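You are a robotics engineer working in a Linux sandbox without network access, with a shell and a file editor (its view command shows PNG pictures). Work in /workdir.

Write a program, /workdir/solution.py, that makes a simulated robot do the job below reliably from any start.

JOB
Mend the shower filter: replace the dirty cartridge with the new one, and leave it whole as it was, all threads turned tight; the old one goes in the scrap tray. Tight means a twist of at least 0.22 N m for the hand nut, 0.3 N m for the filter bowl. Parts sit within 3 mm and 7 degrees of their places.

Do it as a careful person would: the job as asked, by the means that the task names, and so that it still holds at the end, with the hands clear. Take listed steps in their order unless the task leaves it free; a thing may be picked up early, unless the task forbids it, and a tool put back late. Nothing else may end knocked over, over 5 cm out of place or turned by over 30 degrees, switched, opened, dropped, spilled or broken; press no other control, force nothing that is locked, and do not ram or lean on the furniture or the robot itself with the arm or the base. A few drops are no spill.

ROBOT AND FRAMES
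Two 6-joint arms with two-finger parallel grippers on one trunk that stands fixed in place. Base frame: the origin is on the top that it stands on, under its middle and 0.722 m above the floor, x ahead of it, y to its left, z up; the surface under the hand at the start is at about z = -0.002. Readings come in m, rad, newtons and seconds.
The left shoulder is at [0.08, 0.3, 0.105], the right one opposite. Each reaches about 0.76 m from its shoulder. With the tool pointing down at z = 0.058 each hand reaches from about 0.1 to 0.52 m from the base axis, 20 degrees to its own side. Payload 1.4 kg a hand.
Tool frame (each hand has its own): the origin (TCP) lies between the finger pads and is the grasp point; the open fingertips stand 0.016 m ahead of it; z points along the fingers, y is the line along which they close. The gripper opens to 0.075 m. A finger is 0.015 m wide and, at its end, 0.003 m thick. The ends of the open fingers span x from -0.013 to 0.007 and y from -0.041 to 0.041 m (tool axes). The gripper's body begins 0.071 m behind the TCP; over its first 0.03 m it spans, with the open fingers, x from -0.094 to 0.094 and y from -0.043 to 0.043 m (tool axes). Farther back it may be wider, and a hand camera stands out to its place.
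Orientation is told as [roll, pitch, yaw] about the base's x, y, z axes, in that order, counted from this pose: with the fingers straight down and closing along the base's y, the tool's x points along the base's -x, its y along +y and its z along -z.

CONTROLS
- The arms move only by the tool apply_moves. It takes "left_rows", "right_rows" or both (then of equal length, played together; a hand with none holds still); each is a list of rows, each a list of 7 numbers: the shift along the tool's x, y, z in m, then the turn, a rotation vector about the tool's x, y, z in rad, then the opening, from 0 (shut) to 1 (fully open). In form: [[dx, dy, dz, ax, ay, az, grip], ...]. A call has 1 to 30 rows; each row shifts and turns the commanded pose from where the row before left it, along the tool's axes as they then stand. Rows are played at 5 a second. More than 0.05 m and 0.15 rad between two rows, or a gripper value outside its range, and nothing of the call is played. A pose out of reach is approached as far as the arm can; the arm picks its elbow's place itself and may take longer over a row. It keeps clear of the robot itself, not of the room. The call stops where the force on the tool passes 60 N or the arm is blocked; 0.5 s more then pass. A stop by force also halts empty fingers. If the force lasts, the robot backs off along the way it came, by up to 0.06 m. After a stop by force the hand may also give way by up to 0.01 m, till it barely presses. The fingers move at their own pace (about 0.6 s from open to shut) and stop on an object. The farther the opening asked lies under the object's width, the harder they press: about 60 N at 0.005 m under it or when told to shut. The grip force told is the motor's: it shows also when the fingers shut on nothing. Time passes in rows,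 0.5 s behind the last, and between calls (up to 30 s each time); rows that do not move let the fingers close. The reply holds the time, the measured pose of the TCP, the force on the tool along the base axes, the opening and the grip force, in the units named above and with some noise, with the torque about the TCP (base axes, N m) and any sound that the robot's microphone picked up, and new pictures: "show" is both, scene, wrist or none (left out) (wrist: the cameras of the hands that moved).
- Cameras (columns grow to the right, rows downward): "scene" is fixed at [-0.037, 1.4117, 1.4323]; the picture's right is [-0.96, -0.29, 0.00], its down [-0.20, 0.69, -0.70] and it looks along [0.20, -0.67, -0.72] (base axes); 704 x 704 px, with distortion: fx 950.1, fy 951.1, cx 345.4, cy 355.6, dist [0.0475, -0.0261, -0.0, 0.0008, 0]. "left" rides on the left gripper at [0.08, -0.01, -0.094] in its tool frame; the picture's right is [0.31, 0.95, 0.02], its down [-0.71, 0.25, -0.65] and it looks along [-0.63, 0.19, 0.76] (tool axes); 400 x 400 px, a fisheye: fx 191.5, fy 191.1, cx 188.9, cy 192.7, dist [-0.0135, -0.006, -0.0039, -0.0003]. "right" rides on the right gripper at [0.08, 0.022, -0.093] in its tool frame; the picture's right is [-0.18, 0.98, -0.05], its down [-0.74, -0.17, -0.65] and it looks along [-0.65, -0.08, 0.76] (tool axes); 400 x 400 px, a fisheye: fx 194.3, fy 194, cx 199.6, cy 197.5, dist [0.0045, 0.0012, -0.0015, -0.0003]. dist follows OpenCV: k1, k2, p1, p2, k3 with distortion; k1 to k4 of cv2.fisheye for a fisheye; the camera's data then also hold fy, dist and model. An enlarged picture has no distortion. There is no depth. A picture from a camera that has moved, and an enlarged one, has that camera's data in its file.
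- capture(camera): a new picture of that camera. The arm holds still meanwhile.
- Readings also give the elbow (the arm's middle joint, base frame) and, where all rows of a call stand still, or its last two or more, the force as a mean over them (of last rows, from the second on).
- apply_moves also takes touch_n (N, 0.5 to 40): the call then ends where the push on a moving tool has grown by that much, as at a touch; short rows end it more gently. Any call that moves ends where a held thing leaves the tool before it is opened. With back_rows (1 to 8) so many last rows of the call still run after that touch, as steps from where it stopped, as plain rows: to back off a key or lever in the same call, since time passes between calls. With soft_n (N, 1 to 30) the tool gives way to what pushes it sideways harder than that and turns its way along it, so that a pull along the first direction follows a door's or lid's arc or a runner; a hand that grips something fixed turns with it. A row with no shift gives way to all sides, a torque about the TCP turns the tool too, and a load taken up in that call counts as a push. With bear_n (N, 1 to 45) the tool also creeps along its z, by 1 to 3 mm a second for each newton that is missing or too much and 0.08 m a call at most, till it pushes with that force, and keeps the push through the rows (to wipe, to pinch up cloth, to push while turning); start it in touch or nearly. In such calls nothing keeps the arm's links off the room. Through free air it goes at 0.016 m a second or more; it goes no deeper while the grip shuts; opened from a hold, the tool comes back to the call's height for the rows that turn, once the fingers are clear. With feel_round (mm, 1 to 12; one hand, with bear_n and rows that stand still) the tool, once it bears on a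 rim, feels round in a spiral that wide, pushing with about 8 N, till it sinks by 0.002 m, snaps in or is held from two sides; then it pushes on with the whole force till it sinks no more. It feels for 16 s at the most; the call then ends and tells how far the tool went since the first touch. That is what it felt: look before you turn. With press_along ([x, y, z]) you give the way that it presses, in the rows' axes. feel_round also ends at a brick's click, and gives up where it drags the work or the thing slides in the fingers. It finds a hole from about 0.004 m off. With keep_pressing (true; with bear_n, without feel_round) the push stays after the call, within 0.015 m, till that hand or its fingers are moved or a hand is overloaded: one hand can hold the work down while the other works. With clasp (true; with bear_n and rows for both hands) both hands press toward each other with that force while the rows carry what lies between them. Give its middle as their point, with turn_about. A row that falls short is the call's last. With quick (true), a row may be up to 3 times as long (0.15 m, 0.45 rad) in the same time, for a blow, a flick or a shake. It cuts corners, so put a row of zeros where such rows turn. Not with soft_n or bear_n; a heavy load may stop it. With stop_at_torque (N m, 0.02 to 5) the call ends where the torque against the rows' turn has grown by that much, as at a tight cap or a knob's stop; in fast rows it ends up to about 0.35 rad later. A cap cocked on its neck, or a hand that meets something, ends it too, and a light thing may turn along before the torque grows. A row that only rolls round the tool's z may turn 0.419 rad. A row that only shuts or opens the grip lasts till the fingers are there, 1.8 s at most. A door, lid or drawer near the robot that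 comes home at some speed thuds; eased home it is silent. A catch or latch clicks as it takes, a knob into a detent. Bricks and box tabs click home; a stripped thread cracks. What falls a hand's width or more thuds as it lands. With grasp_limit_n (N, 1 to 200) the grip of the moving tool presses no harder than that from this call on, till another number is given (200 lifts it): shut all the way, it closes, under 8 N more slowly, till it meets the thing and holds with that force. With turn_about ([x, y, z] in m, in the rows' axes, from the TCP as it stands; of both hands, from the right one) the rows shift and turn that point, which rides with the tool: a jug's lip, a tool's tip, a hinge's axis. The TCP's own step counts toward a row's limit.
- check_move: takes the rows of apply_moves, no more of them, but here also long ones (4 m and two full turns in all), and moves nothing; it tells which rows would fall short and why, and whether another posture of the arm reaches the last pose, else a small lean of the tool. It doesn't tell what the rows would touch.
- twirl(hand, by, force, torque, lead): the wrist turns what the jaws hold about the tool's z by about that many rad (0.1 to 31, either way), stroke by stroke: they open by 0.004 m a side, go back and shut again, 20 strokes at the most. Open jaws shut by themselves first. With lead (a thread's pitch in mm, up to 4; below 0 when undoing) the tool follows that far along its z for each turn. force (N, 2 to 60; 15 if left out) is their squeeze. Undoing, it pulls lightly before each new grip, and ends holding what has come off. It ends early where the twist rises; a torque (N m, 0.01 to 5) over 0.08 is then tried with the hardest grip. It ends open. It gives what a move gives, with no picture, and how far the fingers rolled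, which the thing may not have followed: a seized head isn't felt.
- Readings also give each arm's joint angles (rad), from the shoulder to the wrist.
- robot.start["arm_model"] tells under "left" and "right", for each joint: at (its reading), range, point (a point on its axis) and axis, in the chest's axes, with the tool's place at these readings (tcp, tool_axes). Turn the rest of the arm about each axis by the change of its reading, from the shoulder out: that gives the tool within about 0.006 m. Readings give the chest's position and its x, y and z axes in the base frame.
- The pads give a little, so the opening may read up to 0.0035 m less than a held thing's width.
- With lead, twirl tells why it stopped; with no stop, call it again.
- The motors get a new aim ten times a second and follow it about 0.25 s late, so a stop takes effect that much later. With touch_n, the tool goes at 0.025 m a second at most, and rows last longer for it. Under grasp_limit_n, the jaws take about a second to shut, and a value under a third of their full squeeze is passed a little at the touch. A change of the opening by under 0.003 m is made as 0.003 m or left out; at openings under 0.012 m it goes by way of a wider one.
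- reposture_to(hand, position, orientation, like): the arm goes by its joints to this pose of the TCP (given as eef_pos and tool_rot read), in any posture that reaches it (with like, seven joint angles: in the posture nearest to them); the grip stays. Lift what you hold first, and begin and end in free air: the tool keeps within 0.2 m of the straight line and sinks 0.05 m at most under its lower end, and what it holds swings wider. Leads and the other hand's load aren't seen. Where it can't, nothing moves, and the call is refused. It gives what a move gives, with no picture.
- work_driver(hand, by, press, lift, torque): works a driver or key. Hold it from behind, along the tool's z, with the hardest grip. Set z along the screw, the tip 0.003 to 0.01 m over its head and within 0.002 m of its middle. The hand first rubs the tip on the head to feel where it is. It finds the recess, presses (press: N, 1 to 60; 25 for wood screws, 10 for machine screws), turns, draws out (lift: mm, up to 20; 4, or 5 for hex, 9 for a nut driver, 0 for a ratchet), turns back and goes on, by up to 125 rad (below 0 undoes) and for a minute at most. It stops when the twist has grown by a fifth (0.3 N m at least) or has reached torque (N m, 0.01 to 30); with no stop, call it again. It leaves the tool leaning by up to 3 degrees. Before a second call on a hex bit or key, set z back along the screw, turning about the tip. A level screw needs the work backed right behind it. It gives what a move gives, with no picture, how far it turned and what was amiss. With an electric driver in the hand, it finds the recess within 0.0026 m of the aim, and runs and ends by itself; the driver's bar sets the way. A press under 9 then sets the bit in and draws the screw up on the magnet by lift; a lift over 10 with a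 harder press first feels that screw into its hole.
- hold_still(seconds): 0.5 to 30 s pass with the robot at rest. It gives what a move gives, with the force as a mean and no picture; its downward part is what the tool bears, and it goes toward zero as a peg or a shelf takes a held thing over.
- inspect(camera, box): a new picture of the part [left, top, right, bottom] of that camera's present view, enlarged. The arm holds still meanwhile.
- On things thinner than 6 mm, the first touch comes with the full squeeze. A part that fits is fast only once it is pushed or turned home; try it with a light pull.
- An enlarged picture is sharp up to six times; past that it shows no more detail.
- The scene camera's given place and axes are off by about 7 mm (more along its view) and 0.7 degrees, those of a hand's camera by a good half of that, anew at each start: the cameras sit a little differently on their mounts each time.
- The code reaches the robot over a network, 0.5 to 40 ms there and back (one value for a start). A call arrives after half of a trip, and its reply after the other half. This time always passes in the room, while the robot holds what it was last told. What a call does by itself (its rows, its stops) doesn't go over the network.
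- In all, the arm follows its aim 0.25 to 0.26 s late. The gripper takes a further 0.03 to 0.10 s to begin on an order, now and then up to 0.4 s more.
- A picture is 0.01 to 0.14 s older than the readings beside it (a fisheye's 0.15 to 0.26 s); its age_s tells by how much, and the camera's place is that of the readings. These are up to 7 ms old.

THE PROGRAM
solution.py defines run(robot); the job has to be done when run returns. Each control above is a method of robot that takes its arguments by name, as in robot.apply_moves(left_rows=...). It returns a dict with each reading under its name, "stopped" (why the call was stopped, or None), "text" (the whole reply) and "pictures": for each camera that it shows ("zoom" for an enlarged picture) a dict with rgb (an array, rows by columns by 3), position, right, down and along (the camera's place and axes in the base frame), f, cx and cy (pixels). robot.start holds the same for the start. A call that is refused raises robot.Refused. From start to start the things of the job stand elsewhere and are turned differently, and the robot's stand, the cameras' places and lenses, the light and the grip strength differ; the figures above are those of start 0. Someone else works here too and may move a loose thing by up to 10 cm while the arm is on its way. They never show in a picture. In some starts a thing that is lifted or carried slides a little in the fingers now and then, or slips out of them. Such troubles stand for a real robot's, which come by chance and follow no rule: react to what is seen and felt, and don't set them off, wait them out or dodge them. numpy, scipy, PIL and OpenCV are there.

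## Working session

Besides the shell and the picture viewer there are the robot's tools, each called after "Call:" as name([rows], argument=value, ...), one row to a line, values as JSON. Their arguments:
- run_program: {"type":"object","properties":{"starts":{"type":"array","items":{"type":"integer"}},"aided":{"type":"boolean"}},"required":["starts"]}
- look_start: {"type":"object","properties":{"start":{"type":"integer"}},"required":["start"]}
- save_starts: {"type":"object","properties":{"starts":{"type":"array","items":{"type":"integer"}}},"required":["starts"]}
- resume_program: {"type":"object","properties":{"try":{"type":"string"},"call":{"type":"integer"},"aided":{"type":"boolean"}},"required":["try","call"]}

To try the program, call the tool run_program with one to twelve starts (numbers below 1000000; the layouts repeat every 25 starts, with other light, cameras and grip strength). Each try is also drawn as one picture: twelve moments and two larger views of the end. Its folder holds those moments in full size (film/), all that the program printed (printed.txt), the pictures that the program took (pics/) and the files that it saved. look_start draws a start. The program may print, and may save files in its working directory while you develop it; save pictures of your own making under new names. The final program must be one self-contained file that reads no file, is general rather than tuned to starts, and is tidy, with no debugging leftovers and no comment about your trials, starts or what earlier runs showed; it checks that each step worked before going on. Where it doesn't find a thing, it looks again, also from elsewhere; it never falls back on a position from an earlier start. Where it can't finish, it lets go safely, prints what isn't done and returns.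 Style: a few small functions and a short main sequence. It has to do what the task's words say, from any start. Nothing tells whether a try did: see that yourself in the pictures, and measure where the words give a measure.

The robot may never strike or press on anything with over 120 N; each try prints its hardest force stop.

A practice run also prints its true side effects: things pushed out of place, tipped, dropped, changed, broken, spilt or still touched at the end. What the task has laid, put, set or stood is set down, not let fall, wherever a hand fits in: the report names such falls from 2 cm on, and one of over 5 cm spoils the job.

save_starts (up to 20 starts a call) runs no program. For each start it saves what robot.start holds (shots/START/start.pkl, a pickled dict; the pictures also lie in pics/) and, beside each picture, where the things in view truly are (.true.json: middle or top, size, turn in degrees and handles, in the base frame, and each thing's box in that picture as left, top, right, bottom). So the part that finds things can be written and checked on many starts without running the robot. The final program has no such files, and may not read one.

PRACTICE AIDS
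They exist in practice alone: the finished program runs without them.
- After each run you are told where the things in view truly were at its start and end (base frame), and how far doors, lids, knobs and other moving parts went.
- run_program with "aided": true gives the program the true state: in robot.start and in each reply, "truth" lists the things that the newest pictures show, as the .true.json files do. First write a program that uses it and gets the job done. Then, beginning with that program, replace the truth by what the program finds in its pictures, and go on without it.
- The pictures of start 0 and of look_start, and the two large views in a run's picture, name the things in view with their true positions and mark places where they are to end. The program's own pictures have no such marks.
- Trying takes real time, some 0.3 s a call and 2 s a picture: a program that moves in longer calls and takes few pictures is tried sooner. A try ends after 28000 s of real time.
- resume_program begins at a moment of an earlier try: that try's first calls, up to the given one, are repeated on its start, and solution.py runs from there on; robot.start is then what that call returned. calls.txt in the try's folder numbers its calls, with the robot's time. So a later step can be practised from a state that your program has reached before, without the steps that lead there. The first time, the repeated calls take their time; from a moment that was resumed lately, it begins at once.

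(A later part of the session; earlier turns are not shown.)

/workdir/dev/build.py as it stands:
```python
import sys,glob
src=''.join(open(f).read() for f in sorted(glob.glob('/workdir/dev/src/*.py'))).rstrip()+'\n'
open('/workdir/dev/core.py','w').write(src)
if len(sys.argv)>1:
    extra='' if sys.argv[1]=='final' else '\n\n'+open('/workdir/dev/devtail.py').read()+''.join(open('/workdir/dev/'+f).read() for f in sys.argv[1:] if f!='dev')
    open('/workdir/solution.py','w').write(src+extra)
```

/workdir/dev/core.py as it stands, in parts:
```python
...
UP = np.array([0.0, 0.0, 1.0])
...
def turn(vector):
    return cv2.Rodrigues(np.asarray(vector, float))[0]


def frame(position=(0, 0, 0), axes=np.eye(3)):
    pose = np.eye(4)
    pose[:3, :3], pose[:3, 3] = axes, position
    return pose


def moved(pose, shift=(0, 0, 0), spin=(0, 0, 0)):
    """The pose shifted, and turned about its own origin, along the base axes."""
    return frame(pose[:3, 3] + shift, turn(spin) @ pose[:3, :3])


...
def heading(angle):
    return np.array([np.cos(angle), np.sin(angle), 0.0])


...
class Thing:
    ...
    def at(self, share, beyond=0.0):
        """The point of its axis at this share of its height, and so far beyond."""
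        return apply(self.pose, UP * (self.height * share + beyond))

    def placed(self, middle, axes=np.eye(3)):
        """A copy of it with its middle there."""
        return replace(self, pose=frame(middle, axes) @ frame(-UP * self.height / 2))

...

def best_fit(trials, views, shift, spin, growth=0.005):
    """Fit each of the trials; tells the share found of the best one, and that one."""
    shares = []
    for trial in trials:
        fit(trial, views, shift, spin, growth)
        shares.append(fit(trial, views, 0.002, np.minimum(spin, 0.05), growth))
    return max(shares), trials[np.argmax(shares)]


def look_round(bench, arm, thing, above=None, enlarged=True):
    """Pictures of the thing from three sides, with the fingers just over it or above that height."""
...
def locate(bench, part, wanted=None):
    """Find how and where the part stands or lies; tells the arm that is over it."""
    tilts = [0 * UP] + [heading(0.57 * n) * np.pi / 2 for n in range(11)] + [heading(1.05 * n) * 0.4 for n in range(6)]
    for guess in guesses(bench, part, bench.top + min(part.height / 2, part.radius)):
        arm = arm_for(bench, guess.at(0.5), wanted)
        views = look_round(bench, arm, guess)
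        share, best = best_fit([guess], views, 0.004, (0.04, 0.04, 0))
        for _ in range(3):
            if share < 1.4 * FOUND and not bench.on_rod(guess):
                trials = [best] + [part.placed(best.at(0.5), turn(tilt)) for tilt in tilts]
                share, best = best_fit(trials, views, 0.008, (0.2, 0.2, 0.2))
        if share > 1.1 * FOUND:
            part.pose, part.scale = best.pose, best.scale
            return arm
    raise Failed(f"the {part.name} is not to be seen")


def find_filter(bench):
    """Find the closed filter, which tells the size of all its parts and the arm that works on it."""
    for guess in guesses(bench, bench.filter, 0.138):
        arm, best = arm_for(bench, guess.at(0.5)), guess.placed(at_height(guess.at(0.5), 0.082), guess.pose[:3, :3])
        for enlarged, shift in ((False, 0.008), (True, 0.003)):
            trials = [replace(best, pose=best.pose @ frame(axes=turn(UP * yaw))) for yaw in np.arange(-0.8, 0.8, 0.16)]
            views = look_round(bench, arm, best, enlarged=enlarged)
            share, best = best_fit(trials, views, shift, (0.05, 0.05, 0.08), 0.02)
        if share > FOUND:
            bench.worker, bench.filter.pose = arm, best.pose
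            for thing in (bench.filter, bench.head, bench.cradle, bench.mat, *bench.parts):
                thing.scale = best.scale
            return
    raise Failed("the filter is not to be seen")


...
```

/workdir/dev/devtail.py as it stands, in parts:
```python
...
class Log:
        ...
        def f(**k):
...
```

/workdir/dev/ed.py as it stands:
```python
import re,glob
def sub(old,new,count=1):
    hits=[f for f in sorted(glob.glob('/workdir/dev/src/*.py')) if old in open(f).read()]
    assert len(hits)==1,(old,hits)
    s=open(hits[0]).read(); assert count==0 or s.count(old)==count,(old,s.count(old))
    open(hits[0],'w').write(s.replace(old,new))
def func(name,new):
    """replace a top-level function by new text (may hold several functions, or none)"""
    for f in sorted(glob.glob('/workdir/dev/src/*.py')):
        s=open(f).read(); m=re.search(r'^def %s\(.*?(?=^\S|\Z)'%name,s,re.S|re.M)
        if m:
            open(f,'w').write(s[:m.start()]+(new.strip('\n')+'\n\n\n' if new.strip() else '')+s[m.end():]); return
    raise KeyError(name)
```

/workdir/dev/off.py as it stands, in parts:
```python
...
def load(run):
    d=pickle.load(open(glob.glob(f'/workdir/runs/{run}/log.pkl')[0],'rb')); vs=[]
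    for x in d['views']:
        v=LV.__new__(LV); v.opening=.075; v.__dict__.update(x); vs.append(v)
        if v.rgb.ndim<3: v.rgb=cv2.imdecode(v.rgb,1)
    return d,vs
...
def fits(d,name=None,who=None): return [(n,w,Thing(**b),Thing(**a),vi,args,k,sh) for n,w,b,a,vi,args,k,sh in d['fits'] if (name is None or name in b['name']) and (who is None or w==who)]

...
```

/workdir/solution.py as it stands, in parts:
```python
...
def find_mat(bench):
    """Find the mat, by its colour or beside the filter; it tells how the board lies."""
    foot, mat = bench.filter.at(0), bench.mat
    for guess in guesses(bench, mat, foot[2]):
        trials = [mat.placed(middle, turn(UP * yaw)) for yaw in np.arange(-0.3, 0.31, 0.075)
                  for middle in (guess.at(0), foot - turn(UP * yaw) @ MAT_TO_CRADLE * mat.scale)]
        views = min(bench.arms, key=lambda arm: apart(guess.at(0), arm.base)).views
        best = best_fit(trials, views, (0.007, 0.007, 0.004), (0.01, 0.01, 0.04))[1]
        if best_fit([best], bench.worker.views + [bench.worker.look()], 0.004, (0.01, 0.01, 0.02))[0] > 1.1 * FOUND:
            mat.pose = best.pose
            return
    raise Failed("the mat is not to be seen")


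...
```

```bash
cd /workdir/dev; sed -n 860,1290p final_v3.py
```

```text
    if arm.held:
        rim = [arm.held.radius * heading(angle) for angle in np.arange(0, 6.2, 0.52)]
        bulk = np.r_[HAND, apply(arm.grasp, rim)]
    for floor in np.arange(0.075, 0.2, 0.02):
        way = arm.arc(*[arm.raised(end, max(floor - apply(end, bulk)[:, 2].min(), 0)) for end in (arm.aim, goal)])
        if min(bench.clearance(apply(pose, bulk), bench.standing(arm.held)) for pose in way) > 0.018:
            break
    return way


def make_way(bench, working=None):
    """Take all but the working arm to their rest, up and out at the side."""
    for arm in bench.arms:
        rest = arm.stance(arm.base + heading(1.1 * np.sign(arm.base[1])) * 0.27 + UP * 0.22, 0.4)
        if arm is not working and norm(gap(arm.aim, rest)) > 0.05:
            arm.move(*arm.arc(arm.raised(arm.aim, max(0.22 - arm.aim[2, 3], 0)), rest))


def presenting(bench, arm, grasp, *points):
    """The easiest poses that bring the foot of a part so grasped to the points, or None."""
    lean = np.clip(np.arctan2(-grasp[0, 2], -grasp[2, 2]), -0.7, 0.7)
    options = []
    for swing in np.arange(-1.6, 1.7, 0.4):
        poses = [arm.stance(point, lean, swing) for point in points]
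        poses = [moved(pose, point - (pose @ grasp)[:3, 3]) for pose, point in zip(poses, points)]
        options.append((abs(swing) + 100 * bench.crowding(arm, poses[0]), poses))
    options.sort(key=lambda option: option[0])
    return next((poses for _, poses in options if all(map(arm.reaches, poses))), None)


def lift_for(bench, part):
    """How far the part has to go along its axis to be clear."""
    return bench.head.at(1, 0.02)[2] - part.at(0)[2] if bench.on_rod(part) else 0.03


def best_grip(bench, arm, part, goals):
    """The easiest hold, if any, for lifting the part and standing it at the goals; either end may be its top."""
    options = []
    for axes in (part.pose[:3, :3], part.pose[:3, :3] @ FINGERS_DOWN)[:2 if part.bore else 1]:
        turned = part.placed(part.at(0.5), axes)
        point, tilt = turned.at(1, -part.pinch), turned.tilt * (norm(turned.tilt) > 0.07)
        for lean, swing in itertools.product(np.arange(-1.2, 1.25, 0.1), np.arange(-3, 3.1, 0.3)):
            pose = frame(point, turn(tilt)) @ frame(-point) @ arm.stance(point, lean, swing)
            if pose[2, 2] < -0.76:
                cost = 3 * abs(lean - 0.12) + 0.3 * abs(swing) + 100 * bench.crowding(arm, pose)
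                options.append((cost, pose, turned.pose))
    for _, pose, part.pose in sorted(options, key=lambda option: option[0]):
        if (arm.reaches(pose) and arm.reaches(moved(pose, UP * (lift_for(bench, part) + 0.01)))
                and presenting(bench, arm, inv(pose) @ part.pose, *goals)):
            return pose
    return None


def holds(arm, part):
    return abs(arm.reading("gripper_width") + 0.001 - part.width) < 0.005


def shut_on(arm, part, force):
    arm.settle(tries=3)
    arm.jaws(0, force)
    if not holds(arm, part):
        raise Failed(f"the fingers missed the {part.name}")


def see_in_hand(arm):
    """Check that the part is still held, and measure how it sits in the fingers if that can be seen."""
    if not holds(arm, arm.held):
        raise Failed(f"the {arm.held.name} has slipped out of the fingers")
    view = arm.look(arm.held)
    for shift, tilt in ((0.0015, 0.04), (0.005, 0.15)):
        seen = replace(arm.held)
        if fit(seen, [view], shift, (tilt, tilt, 0.15)) > FOUND:
            arm.held.pose, arm.grasp = seen.pose, inv(arm.pose) @ seen.pose
            return


def pick_up(bench, arm, part, *goals):
    """Lift a part that has just been located, unscrewing it if need be."""
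    if part.pitch and bench.on_rod(part):
        unscrew(bench, arm, part)
    else:
        pose = best_grip(bench, arm, part, goals)
        if pose is None:
            raise Failed(f"the {part.name} lies where it cannot be gripped")
        travel(bench, arm, pose)
        if fit(part, [arm.look(part)], 0.001, (0.01, 0.01, 0)) < 0.8 * FOUND:
            raise Failed(f"the {part.name} has been moved")
        arm.move(pose, speed=0.06)
        shut_on(arm, part, 25 + 8 * part.weight)
    arm.held, arm.grasp = part, inv(arm.pose) @ part.pose
    along = bench.head.pose[:3, 2] if bench.on_rod(part) else UP
    arm.move(moved(arm.aim, along * lift_for(bench, part)), speed=0.04, rest=2)
    see_in_hand(arm)


def carry(bench, arm, goal, above):
    """Bring the foot of the held part to the point above the goal, upright."""
    for _ in range(2):
        poses = presenting(bench, arm, arm.grasp, goal, above)
        if not poses:
            raise Failed(f"the {arm.held.name} cannot be brought to its place as it is held")
        travel(bench, arm, poses[1])
        see_in_hand(arm)
    arm.move(poses[1], speed=0.06)
    arm.settle(0.001, arm.grasp[:3, 3], 3)


def touch_down(arm):
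    """Sink in small steps till the held part bears on something and the hand follows no more."""
    heights = [np.inf] * 3
    for _ in range(30):
        arm.move(moved(arm.aim, -UP * 0.002))
        heights.append(arm.pose[2, 3])
        if heights[-4] - heights[-1] < 0.0015:
            arm.move(moved(arm.aim, UP * 0.005))
            return
    raise Failed(f"there is nothing under the {arm.held.name}")


def let_go(arm, rise=0.03):
    """Open a little, rise clear, and open wide."""
    part, arm.held = arm.held, None
    if part:
        arm.move(arm.aim)
    arm.jaws(arm.reading("gripper_width") + 0.016)
    arm.move(arm.raised(arm.aim, rise), speed=0.06)
    arm.jaws(0.075)


def set_down(bench, arm, spot):
    """Stand the held part at the spot and see that it stands there."""
    part = arm.held
    carry(bench, arm, spot, spot + UP * 0.022)
    touch_down(arm)
    let_go(arm)
    part.pose = frame(part.at(0))
    if fit(part, [arm.look(part)]) < FOUND:
        locate(bench, part)
    if norm(part.tilt) > 0.2 or apart(part.at(0), spot) > 0.03:
        raise Failed(f"the {part.name} does not stand where it was put")
    part.pose = frame(at_height(part.at(0), spot[2]))


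# ---------------------------------------------------------------- threads

def widest_stroke(arm, point, lift=0.0):
    """The lean, and the swing to either side, for turning a part that is then lifted so far."""
    for span, lean in itertools.product(np.arange(1.45, 0.5, -0.15), np.arange(0.1, 0.65, 0.05)):
        poses = [arm.stance(point + UP * 0.008, lean, swing) for swing in (-span, span)]
        if lean < 0.22 + 4 * lift and all(map(arm.reaches, poses + [arm.stance(point + UP * lift, lean)])):
            return lean, span
    raise Failed("the arm has no room to turn there")


def swing_to(arm, part, end, press=0.0, **options):
    """Swing the hand round the part, along its thread if pressing; tells if a torque ended it."""
    axis, rise = frame(part.at(1)), part.pitch / (2 * np.pi) if press else 0
    angles = np.linspace(0, end - arm.swing, int(abs(end - arm.swing) / 0.105) + 2)[1:]
    poses = [axis @ frame(UP * rise * angle, turn(UP * angle)) @ inv(axis) @ arm.aim for angle in angles]
    return arm.move(*itertools.takewhile(arm.reaches, poses), press=press, **options)


def take_hold(arm, part, lean, swing, force):
    """Open, swing back round the threaded part, see where it has got to, and shut on it."""
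    arm.held = None
    arm.jaws(part.width + 0.02)
    views = [arm.look(part)]
    swing_to(arm, part, swing, rest=1)
    if fit(part, views + [arm.look(part)], 0.002, (0.01, 0.01, 0)) < FOUND / 1.5:
        raise Failed(f"the {part.name} has left its thread")
    arm.move(arm.stance(part.at(1, -part.pinch), lean, swing), speed=0.05)
    shut_on(arm, part, force)


def comes_off(arm, part, least):
    """Pull lightly; tells if the part follows by at least so much, and then keeps hold of it."""
    arm.move(arm.aim)
    aim, height = arm.aim, arm.pose[2, 3]
    if not arm.held:
        arm.held, arm.grasp = part, inv(arm.pose) @ frame(part.at(0))
    arm.move(moved(aim, UP * (height + 0.0055 - aim[2, 3])), speed=0.02)
    if arm.pose[2, 3] < height + least:
        arm.held = None
        arm.move(aim)
    return arm.held is part


def unscrew(bench, arm, part):
    """Try if the part is loose already; if not, turn it stroke by stroke till it comes off its thread."""
    for stroke in range(30):
        lift = 0 if stroke in (1, 2, 3) else lift_for(bench, part) + 0.012
        lean, span = widest_stroke(arm, part.at(1, -part.pinch), lift)
        take_hold(arm, part, lean, -span if stroke else 0, 200 if stroke % 5 == 1 else 40)
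        if stroke:
            swing_to(arm, part, span, press=2)
        if lift and comes_off(arm, part, 0.003):
            swing_to(arm, part, 0)
            return
        arm.move(arm.aim)
    raise Failed(f"the {part.name} does not come off")


def screw_tight(arm, part):
    """Run the part down its thread with a light grip, then tighten it with a hard one."""
    for _ in range(30):
        lean, span = widest_stroke(arm, part.at(1, -part.pinch))
        take_hold(arm, part, lean, span, 12)
        if swing_to(arm, part, -span, press=3, stop_at_torque=0.12):
            take_hold(arm, part, lean, 0.5, 200)
            for swing in np.arange(0.475, -0.7, -0.025):
                swing_to(arm, part, swing, press=4)
                if arm.reading("ft_torque")[2] > part.twist:
                    arm.move(arm.pose)
                    return
        arm.move(arm.aim)
    raise Failed(f"the {part.name} does not come tight")


def thread_takes(arm, part):
    """Press the part on its thread and give it a first turn; tells if that holds it."""
    arm.move(moved(arm.aim, UP * (arm.pose[2, 3] - arm.aim[2, 3] - 0.001)), press=2 + part.weight)
    swing_to(arm, part, -1.45, press=2 + part.weight)
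    return not comes_off(arm, part, 0.0015)


def sinks_in(arm, part, level):
    """Tells if the pressed part goes down to the level, with a light wobble if need be."""
    if part.at(0)[2] > level:
        pressed = arm.aim
        eased = moved(pressed, UP * (arm.pose[2, 3] - pressed[2, 3] - 0.0035))
        spiral = [moved(eased, heading(step / 2) * np.sin(step / 16) * 0.07 * part.height) for step in range(25)]
        arm.move(*spiral, *reversed(spiral))  # one way alone would roll the part round
        arm.move(pressed, speed=0.015, press=1.5, rest=1)
    return part.at(0)[2] < level


def nearest_quarter(pose, thing):
    """The pose, turned by the quarter turns that bring it nearest to the thing's."""
    quarters = [pose @ frame(axes=turn(UP * quarter * np.pi / 2)) for quarter in range(4)]
    return min(quarters, key=lambda turned: norm(gap(turned, thing.pose)))


def slip_on(arm, holder, height):
    """Lower the held part onto the holder's mouth at that height, at places in a spiral, till it goes on."""
    part, mouth, drift = arm.held, holder.at(0, height), np.zeros(3)

    def foot_at(point):
        return moved(arm.aim, point - (arm.aim @ arm.grasp)[:3, 3])

    for attempt in range(9):
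        place = mouth - drift + heading(2.4 * attempt) * 0.0007 * np.sqrt(attempt)
        arm.move(foot_at(place + UP * 0.005), speed=0.03)
        if part.pitch or part.chains:
            square = arm.swing + gap(part.pose, nearest_quarter(holder.pose, part))[5] - 0.02 * np.sin(2 * attempt)
            swing_to(arm, part, 0.6 if part.pitch else square)
            arm.move(foot_at(place + UP * 0.004), speed=0.03)
        arm.settle(0.0005, arm.grasp[:3, 3], 4)
        arm.move(foot_at(place - UP * (0.003 if part.pitch else 0.006)), speed=0.015)
        arm.move(arm.aim, press=1.5 + min(part.weight, 2))
        see_in_hand(arm)
        drift = (drift + at_height(part.at(0) - place, 0)) / 2
        if thread_takes(arm, part) if part.pitch else sinks_in(arm, part, mouth[2] - 0.0045):
            return
        arm.move(foot_at(place + UP * 0.008), speed=0.03, rest=1)
        see_in_hand(arm)
    raise Failed(f"the {part.name} does not go on")


# ---------------------------------------------------------------- the job

def look_over(bench):
    """Calibrate the arms and find all that the job needs."""
    wake(bench)
    find_filter(bench)
    bench.found_at = bench.filter.pose
    find_mat(bench)
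    find_tray(bench)
    locate(bench, bench.new)


def hold_over(bench, arm, whole, goal):
    """Lift the closed filter and hold it just over the goal, turned like it."""
    pick_up(bench, arm, whole, goal[:3, 3])
    whole.weight += arm.excess_load()
    for _ in range(2):
        arm.move(arm.raised(goal @ inv(arm.grasp), 0.016), speed=0.04, rest=2)
        see_in_hand(arm)


def seat(bench, whole):
    """See that the closed filter stands square in the cradle, which keeps its head from turning."""
    arm = bench.worker
    for _ in range(3):
        find_filter(bench)
        find_cradle(bench)
        goal = nearest_quarter(bench.cradle.pose, whole)
        if (np.abs(gap(moved(goal, -UP * 0.002), whole.pose)) < (0.008, 0.008, 0.0065, 0.04, 0.04, 0.1)).all():
            bench.head.pose, whole.pose = whole.pose @ frame(UP * SEAT * whole.scale), None
            for part in bench.parts[:-1]:
                part.pose = bench.home(part)
            return
        hold_over(bench, arm, whole, goal)
        slip_on(arm, bench.cradle, 0.009)
        touch_down(arm)
        let_go(arm)
    raise Failed("the filter does not go into its cradle")


def put_aside(bench, part, taker=None):
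    """Stand the part on a free spot, if it can be in reach of the arm that is to take it from there."""
    arm = locate(bench, part)
    spot = bench.free_spot(part, arm, taker or bench.worker)
    if norm(part.tilt) > 0.15 and best_grip(bench, arm, part, (spot, spot + UP * 0.05)) is None:
        spot = bench.free_spot(part, arm, reach=0.3)
    pick_up(bench, arm, part, spot, spot + UP * 0.05)
    set_down(bench, arm, spot)


def make_ready(bench, part, taker):
    """Locate the part, and see that it stands upright, and where this arm can take it."""
    for _ in range(3):
        arm = locate(bench, part, None if bench.on_rod(part) else taker)
        if arm is taker and norm(part.tilt) < 0.15 and (part is bench.dirty or not bench.on_rod(part)):
            return
        put_aside(bench, part, taker)
    raise Failed(f"the {part.name} cannot be brought within reach")


def scrap(bench, part):
    """Stand the part in the tray, by way of the other arm if need be."""
    tray, arm = bench.tray, arm_for(bench, bench.tray.at(0))
    make_ready(bench, part, arm)
    pick_up(bench, arm, part, tray.at(0), tray.at(0, 0.05))
    find_tray(bench, arm)
    set_down(bench, arm, tray.at(0, 0.004))
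    find_tray(bench, arm)
    if apart(part.at(0), tray.at(0)) > 0.03:
        raise Failed(f"the {part.name} is not in the tray")


def install(bench, part):
    """Put the part in its place in the filter, tight if it has a thread."""
    arm, head = bench.worker, bench.head
    make_ready(bench, part, arm)
    if part is bench.bowl:
        locate(bench, bench.nut)
        head.pose = moved(head.pose, (bench.nut.at(0) - bench.home(bench.nut)[:3, 3]) * [1, 1, 0])
    else:
        find_rod(bench, part.level)
    above, home = head.at(1, 0.02), bench.home(part)[:3, 3]
    pick_up(bench, arm, part, home, above + UP * 0.01)
    carry(bench, arm, home, above)
    slip_on(arm, head, COLLAR * head.scale if part is bench.bowl else head.height)
    if part.pitch:
        screw_tight(arm, part)
    else:
        down = head.pose[:3, 2] * (home[2] + 0.004 - part.at(0)[2])
        arm.move(frame(arm.pose[:3, 3] + down, arm.aim[:3, :3]), speed=0.03)
        touch_down(arm)
    let_go(arm)
    part.pose = bench.home(part)
    locate(bench, part)
    if not bench.on_rod(part) or part.at(0)[2] > home[2] + 0.0025:
        raise Failed(f"the {part.name} is not down in its place")


def put_back(bench, whole):
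    """Stand the closed filter as it was found, if that was well away from its cradle."""
    arm, goal = bench.worker, bench.found_at
    if apart(goal[:3, 3], bench.cradle.at(0)) < 0.038:
        return
    if whole.pose is None:
        whole.pose = bench.head.pose @ frame(-UP * SEAT * whole.scale)
        for part in (*filter(bench.on_rod, bench.parts), bench.head):
            part.pose = None
    find_filter(bench)
    hold_over(bench, arm, whole, goal)
    touch_down(arm)
    let_go(arm)
    find_filter(bench)
    if apart(whole.at(0), goal[:3, 3]) > 0.03:
        raise Failed("the filter does not stand where it was put")


def recover(bench):
    """Stand what is still held on a free spot, and take the open hands up."""
    for arm in bench.arms:
        part = arm.held
        for _ in range(3):
            if arm.held and holds(arm, part):
                with contextlib.suppress(Failed):
                    arm.move(arm.raised(arm.aim, max(lift_for(bench, part), 0)), speed=0.04)
                    set_down(bench, arm, bench.cradle.at(0) if part is bench.filter else bench.free_spot(part, arm))
        if arm.held:
            arm.held = None
            part.pose = bench.home(part) if bench.on_rod(part) else frame(at_height(part.at(0), bench.top))
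        if arm.grip < 1:
            let_go(arm)


def persist(bench, step, part):
    for _ in range(4):
        try:
            return step(bench, part)
        except Failed as trouble:
            print(f"Trying again, as {trouble}.")
            recover(bench)
    raise Failed(f"the {part.name} could not be put where it belongs")


def run(robot):
    bench = Bench(robot)
    steps = [(seat, bench.filter),
             *[(put_aside, part) for part in (bench.bowl, bench.nut, bench.block, bench.spacer)],
             (scrap, bench.dirty),
             *[(install, part) for part in (bench.new, bench.spacer, bench.block, bench.nut, bench.bowl)],
             (put_back, bench.filter)]
    try:
        look_over(bench)
        while steps:
            persist(bench, *steps[0])
            del steps[0]
        print("The filter is mended and the dirty cartridge is in the scrap tray.")
    except Failed as trouble:
        undone = ", ".join(f"{step.__name__.replace('_', ' ')} the {part.name}" for step, part in steps)
        print(f"The job is not finished: {trouble}. Still to do: {undone}.")
    with contextlib.suppress(Failed):
        make_way(bench)
```

```bash
cd /workdir/dev; cat x26.py; echo -----; cat x27.py; echo ----; cat x3.py; echo ---; cat e9.py; ls ../runs | tail -40 | tr '\n' ' '
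```

```text
from off import *
rng=np.random.default_rng(1)
def yaws(b): return [replace(b,pose=b.pose@frame(axes=turn(UP*y))) for y in np.arange(-.8,.8,.16)]
def old(g,V): return best_fit(yaws(g),V,.008,(.05,.05,.08),.02)[1]
def ring(g,V):
    tr=[replace(g,pose=moved(g.pose,heading(2.4*n)*.006*np.sqrt(n))) for n in range(20)]
    b=best_fit(tr,V,.008,(.05,.05,0),0)[1]
    return best_fit(yaws(b),V,.003,(.05,.05,.08),.02)[1]
def ring1(g,V):
    tr=[replace(g,pose=moved(g.pose,heading(2.4*n)*.006*np.sqrt(n))) for n in range(20)]
    return best_fit(tr,V,.008,(.05,.05,0),0)[1]
for run in sys.argv[1:]:
    d,vs=load(run); F=fits(d,'filter','best_fit'); n=sorted({f[0] for f in F})[:2]
    f1=[f for f in F if f[0]==n[0]]; f2=max((f for f in F if f[0]==n[1]),key=lambda f:f[7]); V=[vs[i] for i in f1[0][4]]; Z=[vs[i] for i in f2[4]]; true=f2[3]; g0=f1[0][2]
    out={}; t=time.time()
    for k in range(6):
        g=g0.placed(at_height(true.at(.5)+heading(k*1.05+rng.random())*.022,.082))
        for f in (old,ring1):
            sh,b=best_fit(yaws(f(g,V)),Z,.003,(.05,.05,.08),.02); out.setdefault(f.__name__,[]).append(f'{sh:.2f}/{norm(b.at(.5)-true.at(.5))*1e3:.0f}')
    print(run[9:],f'{f2[7]:.2f}',*[k+' '+' '.join(v) for k,v in out.items()],round(time.time()-t),flush=True); del d,vs
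-----
from off import *
rng=np.random.default_rng(1)
tilts=[0*UP]+[heading(.57*n)*np.pi/2 for n in range(11)]+[heading(1.05*n)*.4 for n in range(6)]
def sp(g,c=20): return [replace(g,pose=moved(g.pose,heading(2.4*n)*.006*np.sqrt(n))) for n in range(c)]
def loc(g,V,new):
    sh,b=best_fit([replace(g)],V,.004,(.04,.04,0))
    for _ in range(3):
        if sh<.56: sh,b=best_fit((sp(b) if new else [b])+[g.placed(b.at(.5),turn(t)) for t in tilts],V,.008,(.2,.2,.2))
    return sh,b
for run in sys.argv[1:]:
    d,vs=load(run); F=fits(d,'new','best_fit'); f=max((f for f in F if f[0]==F[-1][0]),key=lambda f:f[7]); V=[vs[i] for i in f[4]]; true=f[3]; out={}; t=time.time()
    M=fits(d,'mat','best_fit'); mt=M[-1][3]; MV=[vs[i] for i in M[0][4]]
    for k in range(5):
        o=heading(k*1.26+rng.random())*.022
        g=true.placed(at_height(true.at(.5)+o,F[0][2].at(.5)[2]))
        for new in (0,1):
            sh,b=loc(g,V,new); out.setdefault('new%d'%new,[]).append(f'{sh:.2f}/{norm(b.at(.5)-true.at(.5))*1e3:.0f}')
        if k<3:
            sh,b=best_fit([mt.placed(mt.at(0)+o,turn(UP*y)) for y in np.arange(-.3,.31,.075)],MV,(.007,.007,.004),(.01,.01,.04)); out.setdefault('mat',[]).append(f'{sh:.2f}/{norm(b.at(.5)-mt.at(.5))*1e3:.0f}')
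    print(run[9:],*[k+' '+' '.join(v).replace('0.','.') for k,v in out.items()],round(time.time()-t),flush=True); del d,vs
----
from off import *
import core
class U(pickle.Unpickler):
    def persistent_load(s,p): return None if p=='robot' else getattr(core,p)
def cp(p): return U(open(glob.glob('/workdir/runs/'+p+'.cp')[0],'rb')).load()[0]
if __name__=='__main__':
    d,vs=load('020_start105'); b=cp('020_start105/scrap_dirty'); ims=[]
    for lo,hi in ((528,540),(590,600)):
        V=[v for v in vs if lo<=v.n<=hi and v.fisheye]
        pts,like=colour_map(b,b.tray,b.top+.012,V)
        ims+=[draw(v,[b.tray],330) for v in V]+[cv2.resize(np.uint8(np.dstack([like[50:115,125:190]]*3)*255),(330,330),interpolation=0)]
    print(b.tray.at(0)); sheet(ims,4)
---
@dev
def run(robot):
    bench=Bench(robot); look_over(bench); save(bench,'looked'); print('tray',bench.tray.at(0),robot.tr('scrap tray'))
031_start222 032_start200 033_start225 033_start227 033_start228 033_start232 033_start240 033_start241 034_start230 034_start233 034_start234 034_start236 034_start242 034_start243 036_start233 036_start300 036_start302 036_start303 036_start304 036_start305 036_start307 036_start308 036_start310 036_start311 037_start184 037_start234 037_start259 037_start34 038_start139 038_start184 038_start259 038_start359 038_start59 039_start404 039_start408 039_start410 039_start414 039_start420 039_start434 040_start408 
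```

```bash
cd /workdir/dev; cp -r src src_v3; cat > p21.py <<'EOF'
from ed import *
sub('''def best_fit(trials, views, shift, spin, growth=0.005):''','''def scattered(thing):
    """Copies of the thing, at its place and in a spiral round it."""
    return [replace(thing, pose=moved(thing.pose, heading(2.4 * n) * 0.006 * np.sqrt(n))) for n in range(20)]


def best_fit(trials, views, shift, spin, growth=0.005):''')
sub('''        for enlarged, shift in ((False, 0.008), (True, 0.003)):
            trials = [replace(best, pose=best.pose @ frame(axes=turn(UP * yaw))) for yaw in np.arange(-0.8, 0.8, 0.16)]
            views = look_round(bench, arm, best, enlarged=enlarged)
            share, best = best_fit(trials, views, shift, (0.05, 0.05, 0.08), 0.02)
''','''        best = best_fit(scattered(best), look_round(bench, arm, best, enlarged=False), 0.008, (0.05, 0.05, 0), 0)[1]
        trials = [replace(best, pose=best.pose @ frame(axes=turn(UP * yaw))) for yaw in np.arange(-0.8, 0.8, 0.16)]
        share, best = best_fit(trials, look_round(bench, arm, best), 0.003, (0.05, 0.05, 0.08), 0.02)
''')
sub("trials = [best] + [part.placed(","trials = scattered(best) + [part.placed(")
EOF
python3 p21.py; python3 build.py; cat off.py; cat > x28.py <<'EOF'
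from off import *
rng=np.random.default_rng(1)
for run in sys.argv[1:]:
    d,vs=load(run); out={}; t=time.time()
    M=fits(d,'mat','best_fit'); mt=M[-1][3]; MV=[vs[i] for i in M[0][4]]; WV=[vs[i] for i in M[-1][4]]
    g0=min(norm(f[2].at(0)-mt.at(0)) for f in M[0:36:4]); g1=min(norm(f[2].at(0)-mt.at(0)) for f in M[2:36:4])
    for k in range(4):
        o=heading(k*1.57+rng.random())*.022
        sh,b=best_fit([mt.placed(mt.at(0)+o,turn(UP*y)) for y in np.arange(-.3,.31,.075)],MV,(.007,.007,.004),(.01,.01,.04)); out.setdefault('mat',[]).append(f'{sh:.2f}/{norm(b.at(.5)-mt.at(.5))*1e3:.0f}')
        sh,b=best_fit(scattered(b),MV,(.007,.007,.004),(.01,.01,.04)); out.setdefault('sc',[]).append(f'{sh:.2f}/{norm(b.at(.5)-mt.at(.5))*1e3:.0f}/{b.scale/mt.scale:.3f}')
    print(run[9:],f'{g0*1e3:.0f} {g1*1e3:.0f}',*[k+' '+' '.join(v).replace('0.','.') for k,v in out.items()],round(time.time()-t),flush=True); del d,vs
EOF
(timeout 560 python3 x28.py 036_start233 036_start300 036_start302 036_start303 > /tmp/a.txt &  timeout 560 python3 x28.py 036_start304 036_start308 036_start310 040_start408 > /tmp/b.txt; wait); cat /tmp/a.txt /tmp/b.txt
```

```text
# offline helpers
import pickle,sys,os,glob,json,time
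sys.path.insert(0,'/workdir/dev')
from core import *
np.set_printoptions(suppress=True, linewidth=200, precision=4)
class LV(View):
    def __getattr__(v,n):
        if n not in('shades','slopes'): raise AttributeError(n)
        v.shades=cv2.GaussianBlur(v.rgb/np.float32(255),(0,0),.6); v.slopes=np.gradient(v.shades,axis=(1,0)); return v.__dict__[n]
def load(run):
    d=pickle.load(open(glob.glob(f'/workdir/runs/{run}/log.pkl')[0],'rb')); vs=[]
    for x in d['views']:
        v=LV.__new__(LV); v.opening=.075; v.__dict__.update(x); vs.append(v)
        if v.rgb.ndim<3: v.rgb=cv2.imdecode(v.rgb,1)
    return d,vs
def draw(v,things=(),size=600,col=(255,0,255),img=None):
    k=size/len(v.rgb); im=cv2.resize(v.rgb,(size,size),interpolation=cv2.INTER_CUBIC) if img is None else img
    for t in things:
        p,_=t.outline(v.pose[:3,3]); h=v.hides(p)
        for q,hh in zip((v.pixels(p)+.5)*k-.5,h): cv2.circle(im,(int(q[0]*16),int(q[1]*16)),20,(255,255,0) if hh else col,-1,cv2.LINE_AA,4)
    return im
def sheet(ims,cols,out='/workdir/dev/m1.png'):
    ims=list(ims)
    while len(ims)%cols: ims.append(ims[0]*0)
    cv2.imwrite(out,np.vstack([np.hstack(ims[i:i+cols]) for i in range(0,len(ims),cols)])[...,::-1])
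class FR:
    def __init__(s,start): s.start=start
def replay(d,side='left'):
    """per call: cmd joints, measured joints, joint torques"""
    arm=Arm(FR(d['log'][0][2]),side); cmd=arm.read_pose; out=[]; q=arm.motors
    for i,(n,k,o) in enumerate(d['log']):
        if n=='apply_moves' and side+'_rows' in k:
            for r in k[side+'_rows']:
                cmd=cmd@frame(r[:3],turn(r[3:6])); q=arm.joints_for(cmd,q)
            arm.note(o,[q]); J=arm.chain(arm.motors)[1]
            out.append((i,q,arm.motors,J.T@np.r_[arm.reading('ft_force'),arm.reading('ft_torque')],len(k[side+'_rows'])))
    return out
def scatter(xs,ys,size=300,lim=None,title=''):
    im=np.full((size,size,3),255,np.uint8); xs=np.array(xs);ys=np.array(ys)
    lx,ly=lim or (np.abs(xs).max()*1.05,np.abs(ys).max()*1.05)
    cv2.line(im,(size//2,0),(size//2,size),(200,200,200));cv2.line(im,(0,size//2),(size,size//2),(200,200,200));cv2.rectangle(im,(0,0),(size-1,size-1),(0,0,0))
    for x,y in zip(xs,ys): cv2.circle(im,(int(size/2*(1+x/lx)),int(size/2*(1-y/ly))),2,(200,0,0),-1)
    cv2.putText(im,f'{title} x{lx:.3g} y{ly:.3g}',(3,12),0,.4,(0,0,0)); return im
def profile(views,pose,rmax=.04,z0=-.01,z1=.13,step=.0002,scale=1.,near=True):
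    """mean edge strength for circles (r,z) round the axis + silhouettes (left half: colour of the tangent plane)"""
    R,Z=np.meshgrid(np.arange(step,rmax,step),np.arange(z1,z0,-step)); acc=0;n=1e-9
    for v in views:
        for a in np.arange(0,6.28,.15):
            P=apply(pose,scale*(R[...,None]*heading(a)+Z[...,None]*UP)); px=v.pixels(P); al=unit(v.pixels(P+1e-4*(pose[:3,:3]@heading(a+np.pi/2)))-px)
            r,d=(sample(s,px) for s in v.slopes); c=norm(r*al[...,1:]-d*al[...,:1],axis=-1); k=norm(r*al[...,:1]+d*al[...,1:],axis=-1); ok=v.shows(px)
            acc=acc+ok*c**2/(c**2+20*k**2+.04**2); n=n+1
    e=acc/n; e=cv2.applyColorMap((255*e/e.max()).astype(np.uint8),cv2.COLORMAP_INFERNO)[...,::-1].copy()
    cols=[]
    for v in views[:1]:
        eye=apply(inv(pose),v.pose[:3,3])/scale
        for sg in (1,-1):
            a=bearing(eye)+sg*np.arccos(np.minimum(R/norm(eye[:2]),1)); P=apply(pose,scale*np.dstack([R*np.cos(a),R*np.sin(a),Z])); cols.append(sample(v.rgb,v.pixels(P)))
    im=np.hstack([e]+cols); W=R.shape[1]
    for z in np.arange(np.ceil(z0*100)/100,z1,.01): y=min(int((z1-z)/step),len(im)-1); cv2.line(im,(0,y),(8,y),(0,255,255)); cv2.putText(im,str(round(z*1e3)),(10,y+4),0,.4,(0,255,255)); im[y,::5]=(0,255,255)
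    for k in range(3):
        for r in np.arange(.01,rmax-1e-6,.01): im[::5,k*W+int(round(r/step))-1]=(0,255,255)
    from scipy.ndimage import maximum_filter
    e=acc/n; pk=np.argwhere((e==maximum_filter(e,7))&(e>.45*e.max())); pk=sorted(pk,key=lambda p:-e[tuple(p)])[:10]
    return im,[(round(R[tuple(p)]*1e3,1).item(),round(Z[tuple(p)]*1e3,1).item(),round(e[tuple(p)],2).item()) for p in pk]
def fits(d,name=None,who=None): return [(n,w,Thing(**b),Thing(**a),vi,args,k,sh) for n,w,b,a,vi,args,k,sh in d['fits'] if (name is None or name in b['name']) and (who is None or w==who)]

def joints_log(d,side='left'):
    arm=Arm(FR(d['log'][0][2]),side); cmd=arm.read_pose; q=arm.motors; out={}
    for i,(n,k,o) in enumerate(d['log']):
        if n=='reposture_to' and k['hand']==side:
            cmd=frame(k['position'],Rotation.from_euler('xyz',k['orientation']).as_matrix()@FINGERS_DOWN); q=arm.joints_for(cmd,q)
        elif n=='apply_moves' and side+'_rows' in k:
            for r in k[side+'_rows']: cmd=cmd@frame(r[:3],turn(r[3:6])); q=arm.joints_for(cmd,q)
        else: continue
        arm.note(o,[q]); J=arm.chain(arm.motors)[1]
        out[i]=dict(q=q,m=arm.motors,cmd=cmd,pose=arm.read_pose,tau=J.T@np.r_[arm.reading('ft_force'),arm.reading('ft_torque')],J=J,o=o,k=k)
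    return out
233 12 6 mat .72/0 .68/7 .68/8 .72/0 sc .72/0/.998 .72/0/.999 .72/0/.999 .72/0/.998 83
300 7 6 mat .67/0 .49/22 .66/6 .67/4 sc .68/5/.991 .68/5/.993 .68/2/.989 .69/2/.988 61
302 15 4 mat .57/4 .39/19 .56/4 .56/5 sc .58/8/.995 .57/8/1.001 .60/7/.994 .60/7/.994 42
303 8 2 mat .54/3 .71/5 .71/2 .72/1 sc .72/1/.996 .73/1/.996 .73/2/.996 .73/2/.996 55
304 13 3 mat .69/0 .67/5 .67/5 .70/0 sc .70/0/.999 .70/0/.998 .70/1/.997 .70/1/.997 57
308 12 5 mat .73/0 .70/7 .70/7 .73/0 sc .73/0/.998 .73/0/.999 .73/0/.999 .73/0/.998 83
310 15 3 mat .57/19 .75/6 .74/4 .75/3 sc .76/4/.997 .76/4/.996 .76/4/.996 .76/4/.996 42
408 8 5 mat .69/3 .68/5 .69/5 .68/3 sc .71/3/.980 .71/3/.981 .70/3/.981 .71/3/.980 71
```

```bash
cd /workdir/dev; grep -n "scattered" src/*.py; cat > p22.py <<'EOF'
from ed import *
sub('''        best = best_fit(trials, views, (0.007, 0.007, 0.004), (0.01, 0.01, 0.04))[1]
''','''        for _ in range(2):
            best = best_fit(trials, views, (0.007, 0.007, 0.004), (0.01, 0.01, 0.04))[1]
            trials = scattered(best)
''')
EOF
python3 p22.py; python3 build.py final; cp ../solution.py final_v4.py; awk 'length>120' ../solution.py; python3 -m pyflakes ../solution.py 2>&1 | head -3; diff final_v3.py final_v4.py
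```

```text
src/h_find.py:48:def scattered(thing):
src/h_find.py:91:                trials = scattered(best) + [part.placed(best.at(0.5), turn(tilt)) for tilt in tilts]
src/h_find.py:103:        best = best_fit(scattered(best), look_round(bench, arm, best, enlarged=False), 0.008, (0.05, 0.05, 0), 0)[1]
python3.13: No module named pyflakes
728a729,733
> def scattered(thing):
>     """Copies of the thing, at its place and in a spiral round it."""
>     return [replace(thing, pose=moved(thing.pose, heading(2.4 * n) * 0.006 * np.sqrt(n))) for n in range(20)]
> 
> 
767c772
<                 trials = [best] + [part.placed(best.at(0.5), turn(tilt)) for tilt in tilts]
---
>                 trials = scattered(best) + [part.placed(best.at(0.5), turn(tilt)) for tilt in tilts]
779,782c784,786
<         for enlarged, shift in ((False, 0.008), (True, 0.003)):
<             trials = [replace(best, pose=best.pose @ frame(axes=turn(UP * yaw))) for yaw in np.arange(-0.8, 0.8, 0.16)]
<             views = look_round(bench, arm, best, enlarged=enlarged)
<             share, best = best_fit(trials, views, shift, (0.05, 0.05, 0.08), 0.02)
---
>         best = best_fit(scattered(best), look_round(bench, arm, best, enlarged=False), 0.008, (0.05, 0.05, 0), 0)[1]
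>         trials = [replace(best, pose=best.pose @ frame(axes=turn(UP * yaw))) for yaw in np.arange(-0.8, 0.8, 0.16)]
>         share, best = best_fit(trials, look_round(bench, arm, best), 0.003, (0.05, 0.05, 0.08), 0.02)
798c802,804
<         best = best_fit(trials, views, (0.007, 0.007, 0.004), (0.01, 0.01, 0.04))[1]
---
>         for _ in range(2):
>             best = best_fit(trials, views, (0.007, 0.007, 0.004), (0.01, 0.01, 0.04))[1]
>             trials = scattered(best)
```

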